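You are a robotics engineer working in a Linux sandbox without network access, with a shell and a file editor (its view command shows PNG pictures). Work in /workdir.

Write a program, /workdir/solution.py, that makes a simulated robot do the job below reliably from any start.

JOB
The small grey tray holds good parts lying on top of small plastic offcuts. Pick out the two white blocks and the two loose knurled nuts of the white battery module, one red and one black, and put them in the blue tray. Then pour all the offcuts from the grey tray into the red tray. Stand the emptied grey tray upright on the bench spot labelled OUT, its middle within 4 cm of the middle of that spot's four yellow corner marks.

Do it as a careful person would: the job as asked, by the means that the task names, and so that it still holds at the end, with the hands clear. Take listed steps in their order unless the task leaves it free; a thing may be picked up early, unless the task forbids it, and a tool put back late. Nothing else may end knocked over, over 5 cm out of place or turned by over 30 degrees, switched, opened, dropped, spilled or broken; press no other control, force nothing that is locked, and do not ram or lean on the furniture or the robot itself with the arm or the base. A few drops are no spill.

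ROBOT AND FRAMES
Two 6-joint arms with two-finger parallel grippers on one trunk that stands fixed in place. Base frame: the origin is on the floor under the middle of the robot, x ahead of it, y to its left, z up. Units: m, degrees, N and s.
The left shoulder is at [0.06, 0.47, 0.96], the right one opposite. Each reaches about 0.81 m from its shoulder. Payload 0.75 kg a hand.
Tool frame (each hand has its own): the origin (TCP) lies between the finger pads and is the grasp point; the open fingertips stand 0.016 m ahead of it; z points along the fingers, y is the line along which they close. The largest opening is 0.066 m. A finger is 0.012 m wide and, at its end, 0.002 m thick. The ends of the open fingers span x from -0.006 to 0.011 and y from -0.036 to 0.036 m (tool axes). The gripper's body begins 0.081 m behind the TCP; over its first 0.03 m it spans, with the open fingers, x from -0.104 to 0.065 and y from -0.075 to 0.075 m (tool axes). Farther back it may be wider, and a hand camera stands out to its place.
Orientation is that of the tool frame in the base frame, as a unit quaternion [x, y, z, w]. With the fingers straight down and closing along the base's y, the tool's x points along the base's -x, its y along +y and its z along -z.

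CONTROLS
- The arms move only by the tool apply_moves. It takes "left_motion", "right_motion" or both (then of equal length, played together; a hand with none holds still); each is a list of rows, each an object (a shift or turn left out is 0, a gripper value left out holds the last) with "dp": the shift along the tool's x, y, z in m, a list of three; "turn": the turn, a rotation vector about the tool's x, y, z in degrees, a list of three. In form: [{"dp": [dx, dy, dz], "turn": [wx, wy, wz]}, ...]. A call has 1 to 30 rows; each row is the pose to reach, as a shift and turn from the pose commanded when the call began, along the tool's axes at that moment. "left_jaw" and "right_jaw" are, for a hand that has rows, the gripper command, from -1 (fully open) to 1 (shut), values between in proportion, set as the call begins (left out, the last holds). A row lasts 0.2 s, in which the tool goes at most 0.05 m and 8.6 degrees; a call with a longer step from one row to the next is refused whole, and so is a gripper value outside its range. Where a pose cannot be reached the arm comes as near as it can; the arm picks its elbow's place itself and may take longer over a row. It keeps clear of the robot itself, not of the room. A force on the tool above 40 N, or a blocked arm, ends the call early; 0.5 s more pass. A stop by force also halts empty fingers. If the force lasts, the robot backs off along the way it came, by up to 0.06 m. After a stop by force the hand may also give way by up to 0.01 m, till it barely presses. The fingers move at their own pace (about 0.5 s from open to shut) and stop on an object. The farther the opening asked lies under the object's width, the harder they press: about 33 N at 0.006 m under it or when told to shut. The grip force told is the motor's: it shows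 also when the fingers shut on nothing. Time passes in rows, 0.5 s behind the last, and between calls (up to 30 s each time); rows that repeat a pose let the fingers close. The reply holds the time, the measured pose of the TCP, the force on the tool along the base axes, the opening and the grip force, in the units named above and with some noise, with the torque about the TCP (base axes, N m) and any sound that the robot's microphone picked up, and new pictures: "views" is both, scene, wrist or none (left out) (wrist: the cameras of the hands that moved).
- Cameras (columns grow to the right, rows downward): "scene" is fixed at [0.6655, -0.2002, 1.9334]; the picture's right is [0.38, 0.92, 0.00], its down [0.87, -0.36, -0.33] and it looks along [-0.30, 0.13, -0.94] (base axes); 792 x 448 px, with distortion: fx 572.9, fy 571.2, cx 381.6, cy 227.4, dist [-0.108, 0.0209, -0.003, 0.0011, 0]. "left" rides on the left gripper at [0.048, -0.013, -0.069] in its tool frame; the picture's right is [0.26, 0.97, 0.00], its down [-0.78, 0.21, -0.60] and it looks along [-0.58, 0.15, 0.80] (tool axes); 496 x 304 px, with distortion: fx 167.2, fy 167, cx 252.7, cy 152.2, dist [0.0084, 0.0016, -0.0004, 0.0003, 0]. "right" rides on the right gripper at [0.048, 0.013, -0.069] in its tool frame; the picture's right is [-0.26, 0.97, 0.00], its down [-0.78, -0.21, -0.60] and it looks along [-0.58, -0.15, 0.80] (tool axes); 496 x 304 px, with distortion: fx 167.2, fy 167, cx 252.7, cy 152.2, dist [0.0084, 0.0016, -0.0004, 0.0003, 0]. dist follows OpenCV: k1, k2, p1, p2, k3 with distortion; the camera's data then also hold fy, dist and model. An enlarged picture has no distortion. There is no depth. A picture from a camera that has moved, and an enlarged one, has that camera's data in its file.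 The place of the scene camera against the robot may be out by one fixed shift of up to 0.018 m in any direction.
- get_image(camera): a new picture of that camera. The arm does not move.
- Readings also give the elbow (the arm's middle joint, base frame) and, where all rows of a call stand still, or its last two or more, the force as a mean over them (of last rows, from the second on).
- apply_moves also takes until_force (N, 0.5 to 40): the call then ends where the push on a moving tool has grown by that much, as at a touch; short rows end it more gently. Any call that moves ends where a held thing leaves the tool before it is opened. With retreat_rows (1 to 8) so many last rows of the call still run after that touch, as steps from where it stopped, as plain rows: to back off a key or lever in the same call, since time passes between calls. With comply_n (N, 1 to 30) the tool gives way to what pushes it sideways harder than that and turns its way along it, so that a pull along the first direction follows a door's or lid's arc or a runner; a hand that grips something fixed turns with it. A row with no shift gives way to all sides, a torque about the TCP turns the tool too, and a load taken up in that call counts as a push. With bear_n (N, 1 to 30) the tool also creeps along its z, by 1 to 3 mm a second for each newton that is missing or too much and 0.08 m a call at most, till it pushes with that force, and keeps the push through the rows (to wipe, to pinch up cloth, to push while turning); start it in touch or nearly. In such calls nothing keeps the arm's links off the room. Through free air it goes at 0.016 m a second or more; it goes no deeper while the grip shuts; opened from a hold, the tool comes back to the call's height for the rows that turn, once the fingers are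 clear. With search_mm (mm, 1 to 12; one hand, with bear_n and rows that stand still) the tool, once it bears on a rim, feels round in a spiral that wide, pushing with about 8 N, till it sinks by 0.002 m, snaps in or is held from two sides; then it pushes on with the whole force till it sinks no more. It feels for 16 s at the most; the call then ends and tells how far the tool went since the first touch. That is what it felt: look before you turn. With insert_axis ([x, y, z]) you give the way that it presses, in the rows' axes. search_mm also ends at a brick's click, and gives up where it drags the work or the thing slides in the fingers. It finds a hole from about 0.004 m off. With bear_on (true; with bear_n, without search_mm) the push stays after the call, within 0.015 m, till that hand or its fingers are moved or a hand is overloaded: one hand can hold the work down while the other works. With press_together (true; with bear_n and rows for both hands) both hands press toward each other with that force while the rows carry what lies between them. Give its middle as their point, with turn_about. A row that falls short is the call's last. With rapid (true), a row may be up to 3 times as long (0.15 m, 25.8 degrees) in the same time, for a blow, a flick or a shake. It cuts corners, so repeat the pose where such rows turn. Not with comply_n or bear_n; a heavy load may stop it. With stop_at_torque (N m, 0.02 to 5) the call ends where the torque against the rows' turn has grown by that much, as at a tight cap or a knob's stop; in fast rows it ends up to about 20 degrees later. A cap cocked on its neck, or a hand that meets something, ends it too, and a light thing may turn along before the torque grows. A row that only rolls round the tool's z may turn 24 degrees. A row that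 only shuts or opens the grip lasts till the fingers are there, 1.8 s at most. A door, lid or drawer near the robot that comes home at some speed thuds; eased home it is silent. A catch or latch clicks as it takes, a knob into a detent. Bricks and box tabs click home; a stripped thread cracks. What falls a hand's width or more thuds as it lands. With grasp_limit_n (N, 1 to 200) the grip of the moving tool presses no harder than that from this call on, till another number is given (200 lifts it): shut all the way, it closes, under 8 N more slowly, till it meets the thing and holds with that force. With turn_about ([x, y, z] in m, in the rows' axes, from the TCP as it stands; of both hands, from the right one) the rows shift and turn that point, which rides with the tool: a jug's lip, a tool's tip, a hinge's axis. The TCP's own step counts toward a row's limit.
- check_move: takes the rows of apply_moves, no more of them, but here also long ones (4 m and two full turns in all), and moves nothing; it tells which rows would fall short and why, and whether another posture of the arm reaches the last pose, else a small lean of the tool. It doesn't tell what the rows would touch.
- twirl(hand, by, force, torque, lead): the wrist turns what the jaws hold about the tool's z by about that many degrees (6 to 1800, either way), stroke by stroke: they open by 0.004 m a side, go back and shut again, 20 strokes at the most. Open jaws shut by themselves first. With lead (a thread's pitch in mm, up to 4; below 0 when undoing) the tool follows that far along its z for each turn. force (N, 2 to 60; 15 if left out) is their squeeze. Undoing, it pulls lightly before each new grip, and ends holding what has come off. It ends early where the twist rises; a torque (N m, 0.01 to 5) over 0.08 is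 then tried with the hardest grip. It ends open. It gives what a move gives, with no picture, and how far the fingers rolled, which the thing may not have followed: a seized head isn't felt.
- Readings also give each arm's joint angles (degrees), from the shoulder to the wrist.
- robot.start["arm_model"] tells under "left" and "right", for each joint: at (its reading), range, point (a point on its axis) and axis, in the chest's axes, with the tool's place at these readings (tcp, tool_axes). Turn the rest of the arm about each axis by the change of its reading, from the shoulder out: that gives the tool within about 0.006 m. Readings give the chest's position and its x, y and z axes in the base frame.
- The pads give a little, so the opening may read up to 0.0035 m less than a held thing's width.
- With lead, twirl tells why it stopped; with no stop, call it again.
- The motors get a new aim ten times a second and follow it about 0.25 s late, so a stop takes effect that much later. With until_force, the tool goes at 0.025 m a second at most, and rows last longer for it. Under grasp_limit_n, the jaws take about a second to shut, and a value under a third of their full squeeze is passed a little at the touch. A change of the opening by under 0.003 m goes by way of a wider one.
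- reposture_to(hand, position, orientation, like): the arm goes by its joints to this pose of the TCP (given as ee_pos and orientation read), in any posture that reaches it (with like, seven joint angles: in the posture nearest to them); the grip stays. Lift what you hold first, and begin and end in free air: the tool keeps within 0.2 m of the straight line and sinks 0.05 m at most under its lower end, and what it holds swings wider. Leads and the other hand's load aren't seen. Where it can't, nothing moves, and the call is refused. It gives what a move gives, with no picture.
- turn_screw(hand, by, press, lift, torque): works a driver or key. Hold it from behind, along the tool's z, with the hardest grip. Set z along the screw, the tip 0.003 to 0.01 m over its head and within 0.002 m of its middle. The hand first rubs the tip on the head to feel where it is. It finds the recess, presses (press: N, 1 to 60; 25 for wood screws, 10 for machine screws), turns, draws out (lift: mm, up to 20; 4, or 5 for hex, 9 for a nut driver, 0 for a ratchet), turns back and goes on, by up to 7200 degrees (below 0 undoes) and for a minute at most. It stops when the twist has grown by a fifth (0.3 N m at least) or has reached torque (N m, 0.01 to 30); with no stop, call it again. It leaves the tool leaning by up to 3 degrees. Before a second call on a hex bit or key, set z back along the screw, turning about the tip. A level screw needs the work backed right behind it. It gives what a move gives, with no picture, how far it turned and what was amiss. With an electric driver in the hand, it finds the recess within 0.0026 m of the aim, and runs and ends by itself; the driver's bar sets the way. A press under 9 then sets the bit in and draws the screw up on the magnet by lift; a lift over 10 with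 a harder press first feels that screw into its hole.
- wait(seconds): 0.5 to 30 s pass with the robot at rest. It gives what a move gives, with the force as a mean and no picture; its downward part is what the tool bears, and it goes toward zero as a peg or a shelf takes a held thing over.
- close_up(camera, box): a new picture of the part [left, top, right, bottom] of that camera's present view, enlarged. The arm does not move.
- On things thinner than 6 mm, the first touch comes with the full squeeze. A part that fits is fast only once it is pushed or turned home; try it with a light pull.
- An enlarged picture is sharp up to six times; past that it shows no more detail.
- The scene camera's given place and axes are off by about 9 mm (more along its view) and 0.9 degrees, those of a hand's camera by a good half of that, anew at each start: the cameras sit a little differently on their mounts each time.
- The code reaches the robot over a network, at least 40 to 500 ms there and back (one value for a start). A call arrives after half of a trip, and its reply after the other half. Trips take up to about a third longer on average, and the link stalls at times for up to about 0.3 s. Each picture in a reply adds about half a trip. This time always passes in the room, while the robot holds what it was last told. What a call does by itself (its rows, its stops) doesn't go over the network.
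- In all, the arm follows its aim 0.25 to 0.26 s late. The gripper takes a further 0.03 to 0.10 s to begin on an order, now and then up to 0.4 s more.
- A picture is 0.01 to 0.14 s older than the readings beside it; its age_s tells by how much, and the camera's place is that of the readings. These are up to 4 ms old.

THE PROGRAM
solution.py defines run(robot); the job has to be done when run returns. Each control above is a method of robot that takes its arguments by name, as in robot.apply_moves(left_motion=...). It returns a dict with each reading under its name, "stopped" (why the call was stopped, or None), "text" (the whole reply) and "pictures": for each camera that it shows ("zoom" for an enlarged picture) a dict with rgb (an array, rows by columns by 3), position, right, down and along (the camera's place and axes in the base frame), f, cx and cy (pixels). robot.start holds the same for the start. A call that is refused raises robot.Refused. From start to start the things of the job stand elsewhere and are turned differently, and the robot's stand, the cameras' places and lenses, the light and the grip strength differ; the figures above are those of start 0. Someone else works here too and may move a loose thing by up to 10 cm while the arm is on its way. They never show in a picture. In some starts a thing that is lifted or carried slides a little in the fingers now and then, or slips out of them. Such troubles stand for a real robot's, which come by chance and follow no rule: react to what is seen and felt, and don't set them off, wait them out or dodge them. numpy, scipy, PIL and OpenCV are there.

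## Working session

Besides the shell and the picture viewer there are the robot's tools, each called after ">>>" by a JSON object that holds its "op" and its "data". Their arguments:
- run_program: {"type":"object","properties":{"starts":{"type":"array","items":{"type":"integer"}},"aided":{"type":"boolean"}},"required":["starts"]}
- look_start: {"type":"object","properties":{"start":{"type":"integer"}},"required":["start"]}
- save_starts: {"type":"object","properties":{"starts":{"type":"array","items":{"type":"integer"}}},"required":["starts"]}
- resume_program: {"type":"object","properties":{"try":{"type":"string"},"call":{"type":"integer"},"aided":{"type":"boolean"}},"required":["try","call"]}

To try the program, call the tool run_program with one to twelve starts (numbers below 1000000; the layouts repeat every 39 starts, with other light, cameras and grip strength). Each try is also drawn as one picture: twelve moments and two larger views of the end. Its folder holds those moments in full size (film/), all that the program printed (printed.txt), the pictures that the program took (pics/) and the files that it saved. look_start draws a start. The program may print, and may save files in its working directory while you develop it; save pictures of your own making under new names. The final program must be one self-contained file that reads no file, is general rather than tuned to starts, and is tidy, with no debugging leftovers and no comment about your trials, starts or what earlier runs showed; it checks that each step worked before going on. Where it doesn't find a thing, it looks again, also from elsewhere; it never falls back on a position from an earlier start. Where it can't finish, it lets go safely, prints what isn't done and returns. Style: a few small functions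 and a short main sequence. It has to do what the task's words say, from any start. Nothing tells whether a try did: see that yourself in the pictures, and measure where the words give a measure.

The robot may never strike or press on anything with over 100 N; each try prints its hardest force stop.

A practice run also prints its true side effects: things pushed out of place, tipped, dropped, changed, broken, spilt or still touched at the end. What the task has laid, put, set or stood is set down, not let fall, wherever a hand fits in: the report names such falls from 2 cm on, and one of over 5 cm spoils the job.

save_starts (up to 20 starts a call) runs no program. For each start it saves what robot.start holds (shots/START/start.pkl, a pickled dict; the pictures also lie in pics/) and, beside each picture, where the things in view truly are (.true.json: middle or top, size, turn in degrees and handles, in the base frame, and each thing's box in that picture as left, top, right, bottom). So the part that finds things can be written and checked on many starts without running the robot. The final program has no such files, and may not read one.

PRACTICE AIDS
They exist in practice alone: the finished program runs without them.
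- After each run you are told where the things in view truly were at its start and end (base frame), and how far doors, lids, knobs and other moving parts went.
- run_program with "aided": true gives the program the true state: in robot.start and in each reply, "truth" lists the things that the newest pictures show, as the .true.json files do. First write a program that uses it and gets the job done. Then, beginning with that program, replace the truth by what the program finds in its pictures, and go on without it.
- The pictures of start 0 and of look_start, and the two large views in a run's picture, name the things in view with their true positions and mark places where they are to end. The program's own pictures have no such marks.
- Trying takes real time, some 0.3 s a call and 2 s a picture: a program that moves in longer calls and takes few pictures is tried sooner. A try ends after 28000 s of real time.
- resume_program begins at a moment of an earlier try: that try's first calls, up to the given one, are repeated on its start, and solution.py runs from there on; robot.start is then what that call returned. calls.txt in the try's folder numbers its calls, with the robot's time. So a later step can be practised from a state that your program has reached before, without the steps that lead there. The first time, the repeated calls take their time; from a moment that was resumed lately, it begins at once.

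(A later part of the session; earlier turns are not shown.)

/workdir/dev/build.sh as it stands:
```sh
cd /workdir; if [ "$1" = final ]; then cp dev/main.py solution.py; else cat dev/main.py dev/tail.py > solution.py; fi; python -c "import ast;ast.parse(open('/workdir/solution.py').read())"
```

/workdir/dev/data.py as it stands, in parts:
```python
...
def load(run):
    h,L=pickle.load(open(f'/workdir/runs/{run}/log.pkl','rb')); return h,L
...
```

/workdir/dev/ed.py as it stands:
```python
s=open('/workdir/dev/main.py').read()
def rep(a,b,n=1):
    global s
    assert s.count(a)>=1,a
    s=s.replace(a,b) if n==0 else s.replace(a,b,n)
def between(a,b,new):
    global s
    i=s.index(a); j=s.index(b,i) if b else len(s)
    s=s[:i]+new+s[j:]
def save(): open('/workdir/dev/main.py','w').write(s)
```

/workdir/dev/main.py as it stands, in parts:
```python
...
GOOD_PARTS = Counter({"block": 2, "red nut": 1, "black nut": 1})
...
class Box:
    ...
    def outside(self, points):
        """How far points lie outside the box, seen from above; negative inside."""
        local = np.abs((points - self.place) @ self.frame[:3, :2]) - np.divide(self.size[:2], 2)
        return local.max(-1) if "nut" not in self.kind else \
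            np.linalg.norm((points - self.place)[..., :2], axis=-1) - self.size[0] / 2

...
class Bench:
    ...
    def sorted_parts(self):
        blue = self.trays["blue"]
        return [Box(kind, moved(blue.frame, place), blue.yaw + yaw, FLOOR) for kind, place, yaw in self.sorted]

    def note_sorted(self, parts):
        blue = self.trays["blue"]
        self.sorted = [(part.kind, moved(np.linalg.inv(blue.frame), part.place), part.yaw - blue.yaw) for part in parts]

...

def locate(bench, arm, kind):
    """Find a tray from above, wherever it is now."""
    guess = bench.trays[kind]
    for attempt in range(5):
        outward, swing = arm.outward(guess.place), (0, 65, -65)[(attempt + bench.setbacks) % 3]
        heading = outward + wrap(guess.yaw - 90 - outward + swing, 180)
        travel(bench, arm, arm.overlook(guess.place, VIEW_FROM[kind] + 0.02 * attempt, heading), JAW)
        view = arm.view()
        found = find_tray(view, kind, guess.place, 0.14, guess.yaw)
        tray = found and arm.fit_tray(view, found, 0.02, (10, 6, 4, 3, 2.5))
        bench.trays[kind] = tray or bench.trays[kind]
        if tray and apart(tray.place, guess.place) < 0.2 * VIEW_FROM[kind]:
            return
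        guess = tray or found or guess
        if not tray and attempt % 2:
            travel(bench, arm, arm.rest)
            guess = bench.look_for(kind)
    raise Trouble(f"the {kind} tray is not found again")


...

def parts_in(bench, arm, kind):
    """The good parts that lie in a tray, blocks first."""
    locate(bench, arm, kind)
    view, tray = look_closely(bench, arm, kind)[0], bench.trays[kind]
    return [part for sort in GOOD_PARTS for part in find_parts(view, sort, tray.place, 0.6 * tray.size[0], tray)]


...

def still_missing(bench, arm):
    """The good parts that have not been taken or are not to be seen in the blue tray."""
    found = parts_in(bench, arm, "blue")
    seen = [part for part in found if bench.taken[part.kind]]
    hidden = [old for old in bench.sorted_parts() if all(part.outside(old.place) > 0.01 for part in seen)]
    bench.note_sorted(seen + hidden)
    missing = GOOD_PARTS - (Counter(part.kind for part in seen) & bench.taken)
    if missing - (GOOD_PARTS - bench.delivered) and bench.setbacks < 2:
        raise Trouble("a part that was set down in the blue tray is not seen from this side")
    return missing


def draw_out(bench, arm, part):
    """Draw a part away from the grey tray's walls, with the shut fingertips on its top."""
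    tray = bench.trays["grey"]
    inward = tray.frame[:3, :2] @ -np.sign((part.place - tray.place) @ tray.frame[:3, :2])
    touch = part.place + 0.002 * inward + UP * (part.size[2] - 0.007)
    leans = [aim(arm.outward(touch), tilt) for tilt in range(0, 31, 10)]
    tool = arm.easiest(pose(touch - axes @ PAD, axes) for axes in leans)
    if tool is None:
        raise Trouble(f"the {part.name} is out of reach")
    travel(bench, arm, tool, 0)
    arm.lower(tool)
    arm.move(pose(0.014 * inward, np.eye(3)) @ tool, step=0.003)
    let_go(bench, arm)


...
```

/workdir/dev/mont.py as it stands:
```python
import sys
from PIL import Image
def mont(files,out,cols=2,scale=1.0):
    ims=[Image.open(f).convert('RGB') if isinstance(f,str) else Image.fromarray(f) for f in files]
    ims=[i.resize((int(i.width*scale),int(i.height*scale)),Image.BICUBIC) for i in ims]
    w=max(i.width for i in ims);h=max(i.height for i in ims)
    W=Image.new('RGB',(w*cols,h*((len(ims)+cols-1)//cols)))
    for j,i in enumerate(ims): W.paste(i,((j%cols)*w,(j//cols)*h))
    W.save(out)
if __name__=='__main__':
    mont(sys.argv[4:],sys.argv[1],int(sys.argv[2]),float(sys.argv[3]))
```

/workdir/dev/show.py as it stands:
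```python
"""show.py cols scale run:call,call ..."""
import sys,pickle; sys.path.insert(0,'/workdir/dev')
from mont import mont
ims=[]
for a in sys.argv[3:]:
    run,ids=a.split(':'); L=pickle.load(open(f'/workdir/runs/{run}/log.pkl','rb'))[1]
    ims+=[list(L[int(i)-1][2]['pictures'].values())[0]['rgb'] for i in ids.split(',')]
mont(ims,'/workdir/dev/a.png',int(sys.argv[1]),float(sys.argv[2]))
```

>>> {"op": "run_program", "data": {"starts": [39,40,42,43,45], "aided": true}}

```text
start 39: the program ran to its end; ended at 189 s after 123 calls; force stops 0; side effects: none; picture: runs/025_start39/film.png
truly, at the start (base frame, m): spacer block middle [0.47, 0.116, 0.9], turned 90.0 degrees; busbar tray top [0.444, -0.067, 0.884], turned 48.0 degrees; spacer block middle [0.47, 0.185, 0.898], turned 89.0 degrees; knurled terminal nut middle [0.486, 0.148, 0.894], turned 89.0 degrees; knurled terminal nut middle [0.454, 0.149, 0.894], turned 92.0 degrees; scrap tray middle [0.47, 0.15, 0.9], turned 90.0 degrees; reject tray middle [0.446, 0.347, 0.9], turned -175.0 degrees; plastic offcut middle [0.485, 0.17, 0.887], turned 110.0 degrees; outfeed spot top [0.69, 0.18, 0.88], turned 90.0 degrees; knurled terminal nut middle [0.654, 0.45, 0.946], turned -87.0 degrees
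truly, at the end (base frame, m): spacer block middle [0.491, -0.016, 0.894], turned 129.0 degrees; busbar tray top [0.444, -0.067, 0.884], turned 48.0 degrees; spacer block middle [0.457, -0.048, 0.893], turned 125.0 degrees; knurled terminal nut middle [0.468, 0.024, 0.891], turned 52.0 degrees; knurled terminal nut middle [0.43, -0.007, 0.891], turned 36.0 degrees; scrap tray middle [0.692, 0.17, 0.9], turned 85.0 degrees; reject tray middle [0.446, 0.347, 0.9], turned -175.0 degrees; plastic offcut middle [0.372, 0.363, 0.891], turned -49.0 degrees; plastic offcut middle [0.564, 0.402, 0.895], turned 166.0 degrees; plastic offcut middle [0.448, 0.354, 0.887], turned -99.0 degrees; outfeed spot top [0.69, 0.18, 0.88], turned 90.0 degrees
truly, parts that move: test button slides from 0 (shut) to 3 (open) mm: -0 at the start, -0 to -0 on the way, -0 at the end; probe switch turns from 0 (shut) to 90 (open) degrees: 0 at the start, 0 to 0 on the way, 0 at the end; emergency stop button slides from 0 (shut) to 8 (open) mm: 0 at the start, 0 to 0 on the way, 0 at the end; reset button slides from 0 (shut) to 3 (open) mm: -0 at the start, -0 to -0 on the way, -0 at the end; right clamp arm turns from 0 (shut) to 85 (open) degrees: 0 at the start, 0 to 0 on the way, 0 at the end; test range dial turns from 0 (shut) to 90 (open) degrees: 0 at the start, 0 to 0 on the way, 0 at the end
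drop tray ('after', 1) [678.7 114.7 939.1] h-10 t49
Setback: the grey tray has slipped out
calls 123 clock 189.4

start 40: the program ran to its end; ended at 198 s after 137 calls; force stops 0; side effects: none; picture: runs/025_start40/film.png
truly, at the start (base frame, m): spacer block middle [0.42, 0.066, 0.9], turned 90.0 degrees; busbar tray top [0.439, -0.156, 0.884], turned 168.0 degrees; spacer block middle [0.42, 0.135, 0.898], turned 89.0 degrees; knurled terminal nut middle [0.436, 0.098, 0.894], turned 89.0 degrees; knurled terminal nut middle [0.404, 0.099, 0.894], turned 92.0 degrees; scrap tray middle [0.42, 0.1, 0.9], turned 90.0 degrees; reject tray middle [0.423, 0.409, 0.9], turned 91.0 degrees; plastic offcut middle [0.435, 0.075, 0.887], turned 90.0 degrees; plastic offcut middle [0.435, 0.12, 0.887], turned 110.0 degrees; plastic offcut middle [0.405, 0.075, 0.887], turned 130.0 degrees; plastic offcut middle [0.405, 0.12, 0.887], turned 150.0 degrees; outfeed spot top [0.64, 0.13, 0.88], turned 90.0 degrees; sponge middle [0.6, -0.375, 0.896]; knurled terminal nut middle [0.604, 0.4, 0.946], turned -87.0 degrees; busbar tray middle [0.439, -0.156, 0.89], turned 168.0 degrees
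truly, at the end (base frame, m): spacer block middle [0.457, -0.127, 0.894], turned 123.0 degrees; busbar tray top [0.439, -0.156, 0.884], turned 168.0 degrees; spacer block middle [0.365, -0.145, 0.893], turned 116.0 degrees; knurled terminal nut middle [0.416, -0.128, 0.891], turned 41.0 degrees; knurled terminal nut middle [0.371, -0.1, 0.891], turned 28.0 degrees; scrap tray middle [0.661, 0.127, 0.9], turned 90.0 degrees; reject tray middle [0.423, 0.409, 0.9], turned 91.0 degrees; plastic offcut middle [0.464, 0.352, 0.887], turned 9.0 degrees; plastic offcut middle [0.46, 0.319, 0.887], turned 82.0 degrees; plastic offcut middle [0.38, 0.316, 0.887], turned 98.0 degrees; plastic offcut middle [0.43, 0.314, 0.887], turned 105.0 degrees; outfeed spot top [0.64, 0.13, 0.88], turned 90.0 degrees; knurled terminal nut middle [0.596, 0.54, 0.946], turned -87.0 degrees; battery module middle [0.6, 0.47, 0.913], turned -87.0 degrees
truly, parts that move: test button slides from 0 (shut) to 3 (open) mm: -0 at the start, -0 to -0 on the way, -0 at the end; probe switch turns from 0 (shut) to 90 (open) degrees: 0 at the start, 0 to 0 on the way, 0 at the end; test range dial turns from 0 (shut) to 90 (open) degrees: 0 at the start, 0 to 0 on the way, 0 at the end; emergency stop button slides from 0 (shut) to 8 (open) mm: 0 at the start, 0 to 0 on the way, 0 at the end; right clamp arm turns from 0 (shut) to 85 (open) degrees: 0 at the start, 0 to 0 on the way, 0 at the end
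drop tray ('before', 0.3) [410.4 233.6 941. ] h8 t50
Setback: the grey tray has slipped out
calls 137 clock 198.0

start 42: the program ran to its end; ended at 172 s after 114 calls; force stops 0; side effects: none; picture: runs/025_start42/film.png
truly, at the start (base frame, m): spacer block middle [0.42, -0.134, 0.9], turned 90.0 degrees; busbar tray top [0.413, -0.44, 0.884], turned 91.0 degrees; spacer block middle [0.42, -0.065, 0.898], turned 89.0 degrees; knurled terminal nut middle [0.436, -0.102, 0.894], turned 89.0 degrees; knurled terminal nut middle [0.404, -0.101, 0.894], turned 92.0 degrees; scrap tray middle [0.42, -0.1, 0.9], turned 90.0 degrees; reject tray middle [0.421, 0.259, 0.9], turned -88.0 degrees; plastic offcut middle [0.435, -0.125, 0.887], turned 90.0 degrees; plastic offcut middle [0.435, -0.08, 0.887], turned 110.0 degrees; plastic offcut middle [0.405, -0.125, 0.887], turned 130.0 degrees; plastic offcut middle [0.405, -0.08, 0.887], turned 150.0 degrees; outfeed spot top [0.64, -0.07, 0.88], turned 90.0 degrees; knurled terminal nut middle [0.596, 0.34, 0.946], turned -87.0 degrees; busbar tray middle [0.413, -0.44, 0.89], turned 91.0 degrees; battery module middle [0.6, 0.27, 0.913], turned -87.0 degrees
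truly, at the end (base frame, m): spacer block middle [0.451, -0.365, 0.894], turned 14.0 degrees; busbar tray top [0.413, -0.44, 0.884], turned 91.0 degrees; spacer block middle [0.443, -0.417, 0.893], turned 8.0 degrees; knurled terminal nut middle [0.401, -0.373, 0.891], turned 104.0 degrees; knurled terminal nut middle [0.391, -0.415, 0.891], turned 97.0 degrees; scrap tray middle [0.64, -0.075, 0.9], turned 111.0 degrees; reject tray middle [0.421, 0.259, 0.9], turned -88.0 degrees; plastic offcut middle [0.433, 0.266, 0.891], turned -121.0 degrees; plastic offcut middle [0.388, 0.26, 0.887], turned 26.0 degrees; plastic offcut middle [0.39, 0.137, 0.887], turned -138.0 degrees; plastic offcut middle [0.42, 0.165, 0.887], turned 155.0 degrees; outfeed spot top [0.64, -0.07, 0.88], turned 90.0 degrees; busbar tray middle [0.413, -0.44, 0.89], turned 91.0 degrees; marker pen middle [0.549, 0.75, 0.889], turned 92.0 degrees; sponge middle [0.6, -0.575, 0.896]
truly, parts that move: test button slides from 0 (shut) to 3 (open) mm: -0 at the start, -0 to -0 on the way, -0 at the end; test range dial turns from 0 (shut) to 90 (open) degrees: 0 at the start, 0 to 0 on the way, 0 at the end; probe switch turns from 0 (shut) to 90 (open) degrees: 0 at the start, 0 to 0 on the way, 0 at the end
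drop tray ('after', 1) [623.6 -15.5 947.6] h21 t50
Setback: the grey tray has slipped out
calls 114 clock 171.7

start 43: the program ran to its end; ended at 205 s after 128 calls; force stops 0; side effects: none; picture: runs/025_start43/film.png
truly, at the start (base frame, m): spacer block middle [0.47, 0.116, 0.9], turned 90.0 degrees; busbar tray top [0.507, -0.096, 0.884], turned 47.0 degrees; spacer block middle [0.47, 0.185, 0.898], turned 89.0 degrees; knurled terminal nut middle [0.486, 0.148, 0.894], turned 89.0 degrees; knurled terminal nut middle [0.454, 0.149, 0.894], turned 92.0 degrees; scrap tray middle [0.47, 0.15, 0.9], turned 90.0 degrees; reject tray middle [0.424, 0.398, 0.9], turned -73.0 degrees; plastic offcut middle [0.485, 0.125, 0.887], turned 90.0 degrees; plastic offcut middle [0.485, 0.17, 0.887], turned 110.0 degrees; plastic offcut middle [0.455, 0.125, 0.887], turned 130.0 degrees; plastic offcut middle [0.455, 0.17, 0.887], turned 150.0 degrees; outfeed spot top [0.69, 0.18, 0.88], turned 90.0 degrees
truly, at the end (base frame, m): spacer block middle [0.454, -0.12, 0.894], turned 124.0 degrees; busbar tray top [0.507, -0.096, 0.884], turned 47.0 degrees; spacer block middle [0.477, -0.077, 0.893], turned 127.0 degrees; knurled terminal nut middle [0.526, -0.046, 0.891], turned 49.0 degrees; knurled terminal nut middle [0.523, -0.011, 0.891], turned 43.0 degrees; scrap tray middle [0.702, 0.188, 0.9], turned 81.0 degrees; reject tray middle [0.424, 0.398, 0.9], turned -73.0 degrees; plastic offcut middle [0.398, 0.471, 0.887], turned -54.0 degrees; plastic offcut middle [0.47, 0.47, 0.887], turned -160.0 degrees; plastic offcut middle [0.387, 0.454, 0.887], turned 119.0 degrees; plastic offcut middle [0.427, 0.377, 0.887],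 turned 72.0 degrees; outfeed spot top [0.69, 0.18, 0.88], turned 90.0 degrees; knurled terminal nut middle [0.646, 0.59, 0.946], turned -87.0 degrees
truly, parts that move: test button slides from 0 (shut) to 3 (open) mm: -0 at the start, -0 to -0 on the way, -0 at the end; probe switch turns from 0 (shut) to 90 (open) degrees: 0 at the start, 0 to 0 on the way, 0 at the end; right clamp arm turns from 0 (shut) to 85 (open) degrees: 0 at the start, 0 to 0 on the way, 0 at the end
Setback: a part that was set down in the blue tray is not seen from this side
Setback: a part that was set down in the blue tray is not seen from this side
drop tray ('after', 1) [694.4 121.9 937.7] h-10 t49
Setback: the grey tray has slipped out
calls 128 clock 204.8

start 45: the program ran to its end; ended at 351 s after 203 calls; force stops 0; side effects: none; picture: runs/025_start45/film.png
truly, at the start (base frame, m): spacer block middle [0.42, 0.066, 0.9], turned 90.0 degrees; busbar tray top [0.354, -0.155, 0.884], turned 89.0 degrees; spacer block middle [0.42, 0.135, 0.898], turned 89.0 degrees; knurled terminal nut middle [0.436, 0.098, 0.894], turned 89.0 degrees; knurled terminal nut middle [0.404, 0.099, 0.894], turned 92.0 degrees; scrap tray middle [0.42, 0.1, 0.9], turned 90.0 degrees; reject tray middle [0.428, 0.339, 0.9], turned 82.0 degrees; plastic offcut middle [0.435, 0.075, 0.887], turned 90.0 degrees; plastic offcut middle [0.435, 0.12, 0.887], turned 110.0 degrees; plastic offcut middle [0.405, 0.075, 0.887], turned 130.0 degrees; plastic offcut middle [0.405, 0.12, 0.887], turned 150.0 degrees; outfeed spot top [0.64, 0.13, 0.88], turned 90.0 degrees; sponge middle [0.6, -0.375, 0.896]; busbar tray middle [0.354, -0.155, 0.89], turned 89.0 degrees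; knurled terminal nut middle [0.604, 0.4, 0.946], turned -87.0 degrees
truly, at the end (base frame, m): spacer block middle [0.392, -0.109, 0.894], turned 123.0 degrees; busbar tray top [0.354, -0.155, 0.884], turned 89.0 degrees; spacer block middle [0.344, -0.118, 0.893], turned 114.0 degrees; knurled terminal nut middle [0.363, -0.071, 0.891], turned 32.0 degrees; knurled terminal nut middle [0.316, -0.08, 0.891], turned 29.0 degrees; scrap tray middle [0.411, 0.159, 0.923], turned 82.0 degrees; reject tray middle [0.428, 0.339, 0.9], turned 82.0 degrees; plastic offcut middle [0.435, 0.112, 0.898], turned -98.0 degrees; plastic offcut middle [0.418, 0.112, 0.892], turned -8.0 degrees; plastic offcut middle [0.386, 0.122, 0.891], turned 172.0 degrees; plastic offcut middle [0.397, 0.133, 0.896], turned 171.0 degrees; outfeed spot top [0.64, 0.13, 0.88], turned 90.0 degrees; knurled terminal nut middle [0.596, 0.54, 0.946], turned -87.0 degrees; battery module middle [0.6, 0.47, 0.913], turned -87.0 degrees
truly, parts that move: test button slides from 0 (shut) to 3 (open) mm: -0 at the start, -0 to -0 on the way, -0 at the end; probe switch turns from 0 (shut) to 90 (open) degrees: 0 at the start, 0 to 0 on the way, 0 at the end; emergency stop button slides from 0 (shut) to 8 (open) mm: 0 at the start, 0 to 0 on the way, 0 at the end; reset button slides from 0 (shut) to 3 (open) mm: -0 at the start, -0 to -0 on the way, -0 at the end
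drop tray ('before', 0.3) [419.8 137.3 970.4] h-13 t50
Setback: the grey tray has slipped out
Setback: the fingers have not closed on the grey tray
Setback: the fingers have not closed on the grey tray
Setback: there is no room or reach for the hand at the grey tray
Setback: the fingers have not closed on the grey tray
Setback: there is no room or reach for the hand at the grey tray
Not done: the grey tray is not seen empty on the spot
calls 203 clock 350.7
```

```bash
cd /workdir; grep -n "find_parts\|plan_drop" runs/025_start43/log.txt | cut -c1-120 | sed -n 5,40p;  grep -n "find_parts\|plan_drop" runs/024_start115/log.txt | cut -c1-120 | sed -n 5,32p
```

```text
27:#21 32s plan_drop [ 440.3 -104.1  916.4] h-56 t40 
38:#30 43s find_parts block[ 451.7 -119.8]-56 
42:#33 47s find_parts block[466.2 183.2]-90 
43:#33 47s find_parts red nut[483.3 148.2]-45 
44:#33 47s find_parts black nut[450.6 148.6]0 
48:#35 52s find_parts block[466.2 183. ]-90 
53:#39 58s plan_drop [475.7 -77.9 917.2] h-53 t40 
64:#48 68s find_parts block[473.1 -75.4]-54 block[ 450.8 -120. ]-56 
68:#51 72s find_parts red nut[483.  149.2]0 
69:#51 72s find_parts black nut[450.  149.1]0 
73:#53 76s find_parts red nut[484.2 149.3]-45 
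78:#57 82s plan_drop [515.3 -45.8 911. ] h-49 t40 
89:#66 93s find_parts block[472.2 -75.8]-54 block[ 449.8 -120.4]-56 
90:#66 93s find_parts red nut[526.7 -51.2]-45 
94:#69 97s find_parts black nut[449.9 148.4]0 
98:#71 100s find_parts black nut[450.7 148. ]0 
103:#75 106s plan_drop [513.9  -4.6 909.7] h-46 t30 
114:#84 117s find_parts block[471.4 -76. ]-53 block[ 449.1 -120.5]-56 
115:#84 117s find_parts red nut[525.9 -51.2]-45 
121:#88 122s find_parts block[472.3 -78.2]-54 block[ 449.6 -121.9]-56 
122:#88 122s find_parts black nut[524.9 -13.6]0 
128:#93 130s find_parts block[473.1 -75.8]-54 block[ 450.  -120.6]-56 
129:#93 130s find_parts red nut[524.6 -52.6]-90 
130:#93 130s find_parts black nut[523.2 -16. ]-45 
27:#21 32s plan_drop [ 387.5 -426.1  908.3] h8 t0 
38:#30 43s find_parts block[ 381.4 -426.9]8 
42:#33 48s find_parts block[ 367.  -220.7]-90 
43:#33 48s find_parts red nut[ 384.7 -254.8]-45 
44:#33 48s find_parts black nut[ 352.6 -256.1]0 
48:#35 53s find_parts block[ 367.7 -220.6]-90 
53:#39 59s plan_drop [ 352.8 -387.1  907.5] h16 t0 
64:#48 70s find_parts block[ 382.2 -427.4]7 block[ 359.5 -388.7]18 
68:#51 75s find_parts red nut[ 385.7 -254.5]-45 
69:#51 75s find_parts black nut[ 353.3 -255.1]0 
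73:#53 78s find_parts red nut[ 386.3 -254.1]-45 
78:#57 84s plan_drop [ 344.2 -444.6  907.8] h5 t0 
89:#66 95s find_parts block[ 382.7 -428.4]6 
90:#66 95s find_parts red nut[ 341.  -442.6]0 
96:#71 103s find_parts block[ 381.6 -428.3]8 block[ 357.1 -388.1]16 
97:#71 103s find_parts red nut[ 339.1 -444.9]-90 
101:#75 111s find_parts black nut[ 353.4 -254.3]0 
105:#77 116s find_parts black nut[ 354.1 -254.4]0 
110:#81 122s plan_drop [ 319.1 -406.2  906.2] h14 t0 
121:#90 132s find_parts block[ 381.3 -426.6]7 block[ 363.3 -387.6]45 
122:#90 132s find_parts red nut[ 339.5 -441.2]0 
123:#90 132s find_parts black nut[ 316.3 -399.8]-90 
```

```bash
cd /workdir/dev; cat > e8.py <<'EOF'
from ed import *
between('def still_missing(','def draw_out(','''def still_missing(bench, arm):
    """The good parts that have not been taken, or that are not to be seen in the blue tray from any side."""
    sighted = Counter()
    for side in range(3):
        seen = [part for part in parts_in(bench, arm, "blue", side) if bench.taken[part.kind]]
        hidden = [old for old in bench.sorted_parts() if all(part.outside(old.place) > 0.01 for part in seen)]
        bench.note_sorted(seen + hidden)
        sighted |= Counter(part.kind for part in seen) & bench.taken
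        if not (bench.delivered & GOOD_PARTS) - sighted:
            break
    return GOOD_PARTS - sighted


''')
rep('''def parts_in(bench, arm, kind):
    """The good parts that lie in a tray, blocks first."""
    locate(bench, arm, kind)
''','''def parts_in(bench, arm, kind, side=0):
    """The good parts that lie in a tray, blocks first."""
    locate(bench, arm, kind, side)
''')
rep('''def locate(bench, arm, kind):
    """Find a tray from above, wherever it is now."""''','''def locate(bench, arm, kind, side=0):
    """Find a tray from above, wherever it is now; each new try looks from another side."""''')
rep('(0, 65, -65)[(attempt + bench.setbacks) % 3]','(0, 65, -65)[(side + attempt + bench.setbacks) % 3]')
save()
EOF
python e8.py; cd ..; sh dev/build.sh
```

```text
(no output)
```

>>> {"op": "run_program", "data": {"starts": [124,125,126,127,128,129,130,131]}}

```text
start 124: the program ran to its end; ended at 638 s after 422 calls; force stops 1, the hardest at 40 N; side effects: none; picture: runs/026_start124/film.png
truly, at the start (base frame, m): spacer block middle [0.42, -0.234, 0.9], turned 90.0 degrees; busbar tray top [0.392, -0.408, 0.884], turned -3.0 degrees; spacer block middle [0.42, -0.165, 0.898], turned 89.0 degrees; knurled terminal nut middle [0.436, -0.202, 0.894], turned 89.0 degrees; knurled terminal nut middle [0.404, -0.201, 0.894], turned 92.0 degrees; scrap tray middle [0.42, -0.2, 0.9], turned 90.0 degrees; reject tray middle [0.414, 0.176, 0.9], turned -81.0 degrees; plastic offcut middle [0.435, -0.225, 0.887], turned 90.0 degrees; plastic offcut middle [0.435, -0.18, 0.887], turned 110.0 degrees; plastic offcut middle [0.405, -0.225, 0.887], turned 130.0 degrees; plastic offcut middle [0.405, -0.18, 0.887], turned 150.0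 degrees; outfeed spot top [0.64, -0.17, 0.88], turned 90.0 degrees; busbar tray middle [0.392, -0.408, 0.89], turned -3.0 degrees; marker pen middle [0.549, 0.65, 0.889], turned 92.0 degrees; knurled terminal nut middle [0.596, 0.24, 0.946], turned -87.0 degrees
truly, at the end (base frame, m): spacer block middle [0.469, -0.375, 0.894], turned 14.0 degrees; busbar tray top [0.393, -0.408, 0.884], turned -3.0 degrees; spacer block middle [0.435, -0.395, 0.893], turned 13.0 degrees; knurled terminal nut middle [0.376, -0.377, 0.891], turned 117.0 degrees; knurled terminal nut middle [0.406, -0.415, 0.891], turned 112.0 degrees; scrap tray middle [0.638, -0.164, 0.9], turned 92.0 degrees; reject tray middle [0.414, 0.176, 0.9], turned -81.0 degrees; plastic offcut middle [0.419, 0.149, 0.887], turned 124.0 degrees; plastic offcut middle [0.446, 0.169, 0.891], turned 50.0 degrees; plastic offcut middle [0.398, 0.128, 0.887], turned -25.0 degrees; plastic offcut middle [0.391, 0.178, 0.887], turned -129.0 degrees; outfeed spot top [0.64, -0.17, 0.88], turned 90.0 degrees; busbar tray middle [0.393, -0.408, 0.89], turned -3.0 degrees; marker pen middle [0.549, 0.65, 0.889], turned 92.0 degrees; sponge middle [0.6, -0.675, 0.896]
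truly, parts that move: right clamp arm turns from 0 (shut) to 85 (open) degrees: 0 at the start, 0 to 0 on the way, 0 at the end; test button slides from 0 (shut) to 3 (open) mm: -0 at the start, -0 to -0 on the way, -0 at the end; probe switch turns from 0 (shut) to 90 (open) degrees: 0 at the start, 0 to 0 on the way, 0 at the end; test range dial turns from 0 (shut) to 90 (open) degrees: 0 at the start, 0 to 0 on the way, 0 at the end
Setback: a move was stopped
Setback: no block is found where the fingers can take it
Setback: no block is found where the fingers can take it
Setback: no block is found where the fingers can take it
Setback: no block is found where the fingers can take it
Setback: no block is found where the fingers can take it
Setback: no block is found where the fingers can take it
Setback: no block is found where the fingers can take it
Setback: no block is found where the fingers can take it
Setback: no block is found where the fingers can take it
Setback: no block is found where the fingers can take it
Setback: no block is found where the fingers can take it
Setback: no block is found where the fingers can take it
Setback: no block is found where the fingers can take it
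Not done: not all good parts are seen in the blue tray
calls 422 clock 638.4

start 125: the program ran to its end; ended at 182 s after 115 calls; force stops 0; side effects: none; picture: runs/026_start125/film.png
truly, at the start (base frame, m): spacer block middle [0.42, 0.066, 0.9], turned 90.0 degrees; busbar tray top [0.35, -0.147, 0.884], turned 91.0 degrees; spacer block middle [0.42, 0.135, 0.898], turned 89.0 degrees; knurled terminal nut middle [0.436, 0.098, 0.894], turned 89.0 degrees; knurled terminal nut middle [0.404, 0.099, 0.894], turned 92.0 degrees; scrap tray middle [0.42, 0.1, 0.9], turned 90.0 degrees; reject tray middle [0.414, 0.4, 0.9], turned -104.0 degrees; plastic offcut middle [0.435, 0.075, 0.887], turned 90.0 degrees; plastic offcut middle [0.435, 0.12, 0.887], turned 110.0 degrees; plastic offcut middle [0.405, 0.075, 0.887], turned 130.0 degrees; plastic offcut middle [0.405, 0.12, 0.887], turned 150.0 degrees; outfeed spot top [0.64, 0.13, 0.88], turned 90.0 degrees; sponge middle [0.6, -0.375, 0.896]; busbar tray middle [0.35, -0.147, 0.89], turned 91.0 degrees; knurled terminal nut middle [0.604, 0.4, 0.946], turned -87.0 degrees
truly, at the end (base frame, m): spacer block middle [0.396, -0.168, 0.894], turned 119.0 degrees; busbar tray top [0.35, -0.147, 0.884], turned 91.0 degrees; spacer block middle [0.323, -0.127, 0.893], turned 114.0 degrees; knurled terminal nut middle [0.357, -0.065, 0.891], turned 34.0 degrees; knurled terminal nut middle [0.314, -0.074, 0.891], turned 23.0 degrees; scrap tray middle [0.629, 0.135, 0.9], turned 91.0 degrees; reject tray middle [0.414, 0.4, 0.9], turned -104.0 degrees; plastic offcut middle [0.441, 0.28, 0.891], turned 129.0 degrees; plastic offcut middle [0.463, 0.434, 0.887], turned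 98.0 degrees; plastic offcut middle [0.382, 0.329, 0.891], turned 91.0 degrees; plastic offcut middle [0.364, 0.356, 0.887], turned 167.0 degrees; outfeed spot top [0.64, 0.13, 0.88], turned 90.0 degrees; knurled terminal nut middle [0.596, 0.54, 0.946], turned -87.0 degrees
truly, parts that move: test button slides from 0 (shut) to 3 (open) mm: -0 at the start, -0 to -0 on the way, -0 at the end; probe switch turns from 0 (shut) to 90 (open) degrees: 0 at the start, 0 to 0 on the way, 0 at the end; test range dial turns from 0 (shut) to 90 (open) degrees: 0 at the start, 0 to 0 on the way, 0 at the end; emergency stop button slides from 0 (shut) to 8 (open) mm: 0 at the start, 0 to 0 on the way, 0 at the end
calls 115 clock 182.3

start 126: the program ran to its end; ended at 182 s after 115 calls; force stops 0; side effects: none; picture: runs/026_start126/film.png
truly, at the start (base frame, m): spacer block middle [0.42, 0.066, 0.9], turned 90.0 degrees; busbar tray top [0.408, -0.198, 0.884], turned -71.0 degrees; spacer block middle [0.42, 0.135, 0.898], turned 89.0 degrees; knurled terminal nut middle [0.436, 0.098, 0.894], turned 89.0 degrees; knurled terminal nut middle [0.404, 0.099, 0.894], turned 92.0 degrees; scrap tray middle [0.42, 0.1, 0.9], turned 90.0 degrees; reject tray middle [0.434, 0.368, 0.9], turned 99.0 degrees; plastic offcut middle [0.435, 0.075, 0.887], turned 90.0 degrees; plastic offcut middle [0.435, 0.12, 0.887], turned 110.0 degrees; plastic offcut middle [0.405, 0.075, 0.887], turned 130.0 degrees; plastic offcut middle [0.405, 0.12, 0.887], turned 150.0 degrees; outfeed spot top [0.64, 0.13, 0.88], turned 90.0 degrees; busbar tray middle [0.408, -0.198, 0.89], turned -71.0 degrees; sponge middle [0.6, -0.375, 0.896]; knurled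 terminal nut middle [0.604, 0.4, 0.946], turned -87.0 degrees
truly, at the end (base frame, m): spacer block middle [0.431, -0.149, 0.894], turned 119.0 degrees; busbar tray top [0.408, -0.198, 0.884], turned -71.0 degrees; spacer block middle [0.396, -0.182, 0.893], turned 117.0 degrees; knurled terminal nut middle [0.401, -0.12, 0.891], turned 37.0 degrees; knurled terminal nut middle [0.363, -0.15, 0.891], turned 29.0 degrees; scrap tray middle [0.64, 0.129, 0.9], turned 130.0 degrees; reject tray middle [0.434, 0.368, 0.9], turned 99.0 degrees; plastic offcut middle [0.382, 0.246, 0.887], turned -106.0 degrees; plastic offcut middle [0.425, 0.317, 0.887], turned -41.0 degrees; plastic offcut middle [0.42, 0.244, 0.887], turned 2.0 degrees; plastic offcut middle [0.423, 0.322, 0.893], turned 176.0 degrees; outfeed spot top [0.64, 0.13, 0.88], turned 90.0 degrees; knurled terminal nut middle [0.596, 0.54, 0.946], turned -87.0 degrees; battery module middle [0.6, 0.47, 0.913], turned -87.0 degrees
truly, parts that move: test button slides from 0 (shut) to 3 (open) mm: -0 at the start, -0 to -0 on the way, -0 at the end; probe switch turns from 0 (shut) to 90 (open) degrees: 0 at the start, 0 to 0 on the way, 0 at the end; test range dial turns from 0 (shut) to 90 (open) degrees: 0 at the start, 0 to 0 on the way, 0 at the end
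calls 115 clock 182.3

start 127: the program ran to its end; ended at 209 s after 129 calls; force stops 0; side effects: none; picture: runs/026_start127/film.png
truly, at the start (base frame, m): spacer block middle [0.42, 0.066, 0.9], turned 90.0 degrees; busbar tray top [0.46, -0.16, 0.884], turned -67.0 degrees; spacer block middle [0.42, 0.135, 0.898], turned 89.0 degrees; knurled terminal nut middle [0.436, 0.098, 0.894], turned 89.0 degrees; knurled terminal nut middle [0.404, 0.099, 0.894], turned 92.0 degrees; scrap tray middle [0.42, 0.1, 0.9], turned 90.0 degrees; reject tray middle [0.422, 0.38, 0.9], turned -93.0 degrees; plastic offcut middle [0.435, 0.075, 0.887], turned 90.0 degrees; plastic offcut middle [0.435, 0.12, 0.887], turned 110.0 degrees; plastic offcut middle [0.405, 0.075, 0.887], turned 130.0 degrees; plastic offcut middle [0.405, 0.12, 0.887], turned 150.0 degrees; outfeed spot top [0.64, 0.13, 0.88], turned 90.0 degrees; sponge middle [0.6, -0.375, 0.896]; busbar tray middle [0.46, -0.16, 0.89], turned -67.0 degrees; knurled terminal nut middle [0.604, 0.4, 0.946], turned -87.0 degrees
truly, at the end (base frame, m): spacer block middle [0.477, -0.121, 0.894], turned 123.0 degrees; busbar tray top [0.46, -0.16, 0.884], turned -67.0 degrees; spacer block middle [0.425, -0.123, 0.893], turned 119.0 degrees; knurled terminal nut middle [0.469, -0.075, 0.891], turned 35.0 degrees; knurled terminal nut middle [0.389, -0.106, 0.891], turned 36.0 degrees; scrap tray middle [0.637, 0.133, 0.9], turned 91.0 degrees; reject tray middle [0.422, 0.38, 0.9], turned -93.0 degrees; plastic offcut middle [0.41, 0.495, 0.887], turned -44.0 degrees; plastic offcut middle [0.447, 0.444, 0.887], turned -23.0 degrees; plastic offcut middle [0.412, 0.42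, 0.891], turned 178.0 degrees; plastic offcut middle [0.468, 0.416, 0.887], turned -154.0 degrees; outfeed spot top [0.64, 0.13, 0.88], turned 90.0 degrees; knurled terminal nut middle [0.596, 0.54, 0.946], turned -87.0 degrees
truly, parts that move: test button slides from 0 (shut) to 3 (open) mm: -0 at the start, -0 to -0 on the way, -0 at the end; probe switch turns from 0 (shut) to 90 (open) degrees: 0 at the start, 0 to 0 on the way, 0 at the end; emergency stop button slides from 0 (shut) to 8 (open) mm: 0 at the start, 0 to 0 on the way, 0 at the end; test range dial turns from 0 (shut) to 90 (open) degrees: 0 at the start, 0 to 0 on the way, 0 at the end; right clamp arm turns from 0 (shut) to 85 (open) degrees: 0 at the start, 0 to 0 on the way, 0 at the end
calls 129 clock 209.2

start 128: the program ran to its end; ended at 182 s after 119 calls; force stops 0; side effects: none; picture: runs/026_start128/film.png
truly, at the start (base frame, m): spacer block middle [0.42, 0.066, 0.9], turned 90.0 degrees; busbar tray top [0.438, -0.185, 0.884], turned 95.0 degrees; spacer block middle [0.42, 0.135, 0.898], turned 89.0 degrees; knurled terminal nut middle [0.436, 0.098, 0.894], turned 89.0 degrees; knurled terminal nut middle [0.404, 0.099, 0.894], turned 92.0 degrees; scrap tray middle [0.42, 0.1, 0.9], turned 90.0 degrees; reject tray middle [0.421, 0.364, 0.9], turned -102.0 degrees; plastic offcut middle [0.435, 0.075, 0.887], turned 90.0 degrees; plastic offcut middle [0.435, 0.12, 0.887], turned 110.0 degrees; plastic offcut middle [0.405, 0.075, 0.887], turned 130.0 degrees; plastic offcut middle [0.405, 0.12, 0.887], turned 150.0 degrees; outfeed spot top [0.64, 0.13, 0.88], turned 90.0 degrees; sponge middle [0.6, -0.375, 0.896]; busbar tray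 middle [0.438, -0.185, 0.89], turned 95.0 degrees; knurled terminal nut middle [0.604, 0.4, 0.946], turned -87.0 degrees
truly, at the end (base frame, m): spacer block middle [0.471, -0.154, 0.894], turned 124.0 degrees; busbar tray top [0.438, -0.185, 0.884], turned 95.0 degrees; spacer block middle [0.453, -0.106, 0.893], turned 122.0 degrees; knurled terminal nut middle [0.42, -0.14, 0.891], turned 45.0 degrees; knurled terminal nut middle [0.394, -0.11, 0.891], turned 43.0 degrees; scrap tray middle [0.626, 0.134, 0.9], turned 91.0 degrees; reject tray middle [0.421, 0.364, 0.9], turned -102.0 degrees; plastic offcut middle [0.44, 0.417, 0.887], turned -26.0 degrees; plastic offcut middle [0.447, 0.373, 0.887], turned -46.0 degrees; plastic offcut middle [0.419, 0.434, 0.887], turned 42.0 degrees; plastic offcut middle [0.354, 0.337, 0.887], turned -24.0 degrees; outfeed spot top [0.64, 0.13, 0.88], turned 90.0 degrees; knurled terminal nut middle [0.596, 0.54, 0.946], turned -87.0 degrees
truly, parts that move: test button slides from 0 (shut) to 3 (open) mm: -0 at the start, -0 to -0 on the way, -0 at the end; probe switch turns from 0 (shut) to 90 (open) degrees: 0 at the start, 0 to 0 on the way, 0 at the end; test range dial turns from 0 (shut) to 90 (open) degrees: 0 at the start, 0 to 0 on the way, 0 at the end; right clamp arm turns from 0 (shut) to 85 (open) degrees: 0 at the start, 0 to 0 on the way, 0 at the end
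calls 119 clock 181.6

start 129: the program ran to its end; ended at 175 s after 116 calls; force stops 0; side effects: none; picture: runs/026_start129/film.png
truly, at the start (base frame, m): spacer block middle [0.37, 0.116, 0.9], turned 90.0 degrees; busbar tray top [0.323, -0.13, 0.884], turned -70.0 degrees; spacer block middle [0.37, 0.185, 0.898], turned 89.0 degrees; knurled terminal nut middle [0.386, 0.148, 0.894], turned 89.0 degrees; knurled terminal nut middle [0.354, 0.149, 0.894], turned 92.0 degrees; scrap tray middle [0.37, 0.15, 0.9], turned 90.0 degrees; reject tray middle [0.332, 0.436, 0.9], turned -80.0 degrees; plastic offcut middle [0.385, 0.125, 0.887], turned 90.0 degrees; plastic offcut middle [0.385, 0.17, 0.887], turned 110.0 degrees; plastic offcut middle [0.355, 0.125, 0.887], turned 130.0 degrees; plastic offcut middle [0.355, 0.17, 0.887], turned 150.0 degrees; outfeed spot top [0.59, 0.18, 0.88], turned 90.0 degrees; knurled terminal nut middle [0.554, 0.45, 0.946], turned -87.0 degrees; sponge middle [0.55, -0.325, 0.896]; battery module middle [0.55, 0.52, 0.913], turned -87.0 degrees; busbar tray middle [0.323, -0.13, 0.89], turned -70.0 degrees
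truly, at the end (base frame, m): spacer block middle [0.342, -0.079, 0.894], turned 117.0 degrees; busbar tray top [0.323, -0.13, 0.884], turned -70.0 degrees; spacer block middle [0.292, -0.099, 0.893], turned 111.0 degrees; knurled terminal nut middle [0.33, -0.04, 0.891], turned 32.0 degrees; knurled terminal nut middle [0.288, -0.058, 0.891], turned 27.0 degrees; scrap tray middle [0.589, 0.18, 0.9], turned 90.0 degrees; reject tray middle [0.332, 0.436, 0.9], turned -80.0 degrees; plastic offcut middle [0.412, 0.355, 0.891], turned -47.0 degrees; plastic offcut middle [0.362, 0.363, 0.895], turned -121.0 degrees; plastic offcut middle [0.338, 0.381, 0.887], turned -31.0 degrees; plastic offcut middle [0.327, 0.363, 0.887], turned 21.0 degrees; outfeed spot top [0.59, 0.18, 0.88], turned 90.0 degrees; knurled terminal nut middle [0.546, 0.59, 0.946], turned -87.0 degrees; battery module middle [0.55, 0.52, 0.913], turned -87.0 degrees; knurled terminal nut middle [0.554, 0.45, 0.946], turned -87.0 degrees
truly, parts that move: test button slides from 0 (shut) to 3 (open) mm: -0 at the start, -0 to -0 on the way, -0 at the end; probe switch turns from 0 (shut) to 90 (open) degrees: 0 at the start, 0 to 0 on the way, 0 at the end; test range dial turns from 0 (shut) to 90 (open) degrees: 0 at the start, 0 to 0 on the way, 0 at the end
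calls 116 clock 175.1

start 130: the program ran to its end; ended at 206 s after 117 calls; force stops 0; side effects: none; picture: runs/026_start130/film.png
truly, at the start (base frame, m): spacer block middle [0.42, 0.066, 0.9], turned 90.0 degrees; busbar tray top [0.386, -0.188, 0.884], turned -163.0 degrees; spacer block middle [0.42, 0.135, 0.898], turned 89.0 degrees; knurled terminal nut middle [0.436, 0.098, 0.894], turned 89.0 degrees; knurled terminal nut middle [0.404, 0.099, 0.894], turned 92.0 degrees; scrap tray middle [0.42, 0.1, 0.9], turned 90.0 degrees; reject tray middle [0.412, 0.331, 0.9], turned -77.0 degrees; plastic offcut middle [0.435, 0.075, 0.887], turned 90.0 degrees; plastic offcut middle [0.435, 0.12, 0.887], turned 110.0 degrees; plastic offcut middle [0.405, 0.075, 0.887], turned 130.0 degrees; plastic offcut middle [0.405, 0.12, 0.887], turned 150.0 degrees; outfeed spot top [0.64, 0.13, 0.88], turned 90.0 degrees; busbar tray middle [0.386, -0.188, 0.89], turned -163.0 degrees; sponge middle [0.6, -0.375, 0.896]; knurled terminal nut middle [0.604, 0.4, 0.946], turned -87.0 degrees
truly, at the end (base frame, m): spacer block middle [0.441, -0.125, 0.894], turned 126.0 degrees; busbar tray top [0.386, -0.188, 0.884], turned -164.0 degrees; spacer block middle [0.397, -0.143, 0.893], turned 117.0 degrees; knurled terminal nut middle [0.358, -0.158, 0.891], turned 32.0 degrees; knurled terminal nut middle [0.311, -0.176, 0.891], turned 20.0 degrees; scrap tray middle [0.633, 0.144, 0.9], turned 91.0 degrees; reject tray middle [0.412, 0.331, 0.9], turned -77.0 degrees; plastic offcut middle [0.441, 0.421, 0.887], turned -160.0 degrees; plastic offcut middle [0.428, 0.394, 0.895], turned 101.0 degrees; plastic offcut middle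 [0.33, 0.416, 0.887], turned 142.0 degrees; plastic offcut middle [0.373, 0.433, 0.887], turned 65.0 degrees; outfeed spot top [0.64, 0.13, 0.88], turned 90.0 degrees; knurled terminal nut middle [0.596, 0.54, 0.946], turned -87.0 degrees
truly, parts that move: test button slides from 0 (shut) to 3 (open) mm: -0 at the start, -0 to -0 on the way, -0 at the end; probe switch turns from 0 (shut) to 90 (open) degrees: 0 at the start, 0 to 0 on the way, 0 at the end; emergency stop button slides from 0 (shut) to 8 (open) mm: 0 at the start, 0 to 0 on the way, 0 at the end; test range dial turns from 0 (shut) to 90 (open) degrees: 0 at the start, 0 to 0 on the way, 0 at the end; right clamp arm turns from 0 (shut) to 85 (open) degrees: 0 at the start, 0 to 0 on the way, 0 at the end
calls 117 clock 206.3

start 131: the program ran to its end; ended at 200 s after 122 calls; force stops 0; side effects: none; picture: runs/026_start131/film.png
truly, at the start (base frame, m): spacer block middle [0.42, 0.066, 0.9], turned 90.0 degrees; busbar tray top [0.414, -0.179, 0.884], turned 124.0 degrees; spacer block middle [0.42, 0.135, 0.898], turned 89.0 degrees; knurled terminal nut middle [0.436, 0.098, 0.894], turned 89.0 degrees; knurled terminal nut middle [0.404, 0.099, 0.894], turned 92.0 degrees; scrap tray middle [0.42, 0.1, 0.9], turned 90.0 degrees; reject tray middle [0.445, 0.418, 0.9], turned -92.0 degrees; plastic offcut middle [0.435, 0.075, 0.887], turned 90.0 degrees; plastic offcut middle [0.435, 0.12, 0.887], turned 110.0 degrees; plastic offcut middle [0.405, 0.075, 0.887], turned 130.0 degrees; plastic offcut middle [0.405, 0.12, 0.887], turned 150.0 degrees; outfeed spot top [0.64, 0.13, 0.88], turned 90.0 degrees; sponge middle [0.6, -0.375, 0.896];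 busbar tray middle [0.414, -0.179, 0.89], turned 124.0 degrees
truly, at the end (base frame, m): spacer block middle [0.417, -0.121, 0.894], turned 122.0 degrees; busbar tray top [0.414, -0.179, 0.884], turned 124.0 degrees; spacer block middle [0.398, -0.171, 0.893], turned 119.0 degrees; knurled terminal nut middle [0.354, -0.136, 0.891], turned 32.0 degrees; knurled terminal nut middle [0.384, -0.118, 0.891], turned 31.0 degrees; scrap tray middle [0.629, 0.142, 0.9], turned 90.0 degrees; reject tray middle [0.445, 0.418, 0.9], turned -92.0 degrees; plastic offcut middle [0.517, 0.498, 0.891], turned -113.0 degrees; plastic offcut middle [0.507, 0.521, 0.891], turned 42.0 degrees; plastic offcut middle [0.451, 0.545, 0.895], turned 158.0 degrees; plastic offcut middle [0.448, 0.502, 0.887], turned 161.0 degrees; outfeed spot top [0.64, 0.13, 0.88], turned 90.0 degrees; knurled terminal nut middle [0.596, 0.54, 0.946], turned -87.0 degrees
truly, parts that move: test button slides from 0 (shut) to 3 (open) mm: -0 at the start, -0 to -0 on the way, -0 at the end; probe switch turns from 0 (shut) to 90 (open) degrees: 0 at the start, 0 to 0 on the way, 0 at the end; emergency stop button slides from 0 (shut) to 8 (open) mm: 0 at the start, 0 to 0 on the way, 0 at the end; test range dial turns from 0 (shut) to 90 (open) degrees: 0 at the start, 0 to 0 on the way, 0 at the end; tester power switch turns from 0 (shut) to 90 (open) degrees: 90 at the start, 90 to 90 on the way, 90 at the end; right clamp arm turns from 0 (shut) to 85 (open) degrees: 0 at the start, 0 to 0 on the way, 0 at the end
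calls 122 clock 199.8
```

```bash
cd /workdir; grep -n -B6 -A5 "TROUBLE a move" runs/026_start124/log.txt | cut -c1-170 | head -30; grep "find_parts block" runs/026_start124/log.txt | cut -c1-100 | sed -n 4,22p; python - <<'EOF'
import pickle
L=pickle.load(open('/workdir/runs/026_start124/log.pkl','rb'))[1]
for i,(n,k,o) in enumerate(L):
    if o.get('stopped'): print(i+1,o['stopped'][:200],o['right_ft_force'],o['right_joint angles'])
EOF
```

```text
116-#89 128s move [ 410.8 -205.6  959.2] h-2 t1 err [ 0.5 -0.9 -3.5] [ 0.5  0.4 -0. ] F[ 0  0 -9] w21.6 
117-#89 128s plan_drop [ 404.3 -416.2  907.2] h9 t0 
118-#90 131s move [ 404.3 -416.2  939.2] h9 t0 err [-1.5  3.7  1.4] [ 0.2 -0.4 -0.1] F[16  3  0] w21.6 
119-#91 131s fit_tray blue[ 391.  -407.9]-6 off [-0.9 -1.2  1.3  1.8 -1.6 -0.7] 
120-#92 132s move [ 402.9 -415.1  914.2] h9 t0 err [ 1.6 -1.5  4.4] [-0.5 -0.5 -0.3] F[ 4  3 21] w21.6 
121-#94 135s jump [ 407.  -415.5  934.3] h8 t2 err [ 0.6 -1.2  0.6] [ 0.1 -0.5 -0.1] F[ 0  1 -9] 
122:#94 move TROUBLE a move was stopped
123:#94 lower TROUBLE a move was stopped
124-#95 138s move [ 410.8 -205.6  955.2] h-2 t1 err [-1.5  0.5 -0.5] [ 0.2  0.3 -0.3] F[-13 -12  -4] w21.6 
125-#96 139s move [ 410.8 -205.6  915.2] h-2 t1 err [ 1.6 -1.4 -1.3] [0.1 0.  0.7] F[2 2 6] w21.6 
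126-#97 140s move [ 410.8 -205.6  908.2] h-2 t1 err [-0.1 -0.7 -0.1] [-0.1  0.  -0.4] F[5 1 8] w21.6 
127-#98 142s grip 32.6 -> 32.5 [ 410.9 -206.5  908.2] h-2 t1 
128-#99 143s move [ 410.9 -206.5  960.2] h-2 t1 err [-1.7  1.1 -2.8] [ 0.1  0.4 -0.2] F[ 1  0 -8] w32.8 
#35 50s find_parts block[ 420.5 -171.9]-90 
#38 56s find_parts block[ 419.9 -173.1]-90 
#51 75s find_parts block[ 436.6 -391.9]26 
#55 81s find_parts block[ 417.7 -399.1]9 block[ 453.9 -382.1]14 
#73 105s find_parts block[ 438.4 -392.1]27 
#77 112s find_parts block[ 435.4 -391.3]24 
#80 115s find_parts block[ 437.8 -393.5]25 
#102 146s find_parts block[ 438.8 -390.5]25 
#105 150s find_parts block[ 441.8 -393.3]27 
#108 154s find_parts block[ 442.7 -392.5]27 
#126 179s find_parts block[ 453.1 -389.2]28 
#130 186s find_parts block[ 442.2 -391.7]26 
#133 190s find_parts block[ 452.  -390.2]27 
#146 208s find_parts block[ 441.8 -392.5]24 
#149 212s find_parts block[ 451.7 -390. ]27 
#152 216s find_parts block[ 452.8 -390.2]28 
#165 234s find_parts block[ 451.6 -391.3]27 
#168 238s find_parts block[ 452.8 -391.2]28 
#172 245s find_parts block[ 442.1 -393.3]27 
93 stopped in row 3 (right hand): the force on the tool passed its limit at 40 N (the readings are from after the stop); the commanded pose is now the measured one [1.0, 0.3, 2.1] [10.0, 4.8, 0.0, 112.3, -2.1, 62.7, 1.3]
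```

```bash
cd /workdir; python dev/show.py 3 0.7 026_start124:73,77,80,91,146,149; grep -n "plan_drop" runs/026_start124/log.txt | cut -c1-100
```

```text
27:#23 33s plan_drop [ 462.7 -382.5  908.4] h12 t0 
53:#42 61s plan_drop [ 416.1 -400.   908.8] h11 t0 
82:#64 94s plan_drop [ 381.1 -374.2  909.9] h17 t0 
117:#89 128s plan_drop [ 404.3 -416.2  907.2] h9 t0 
157:#117 168s plan_drop [ 404.3 -415.9  907.1] h9 t0 
```

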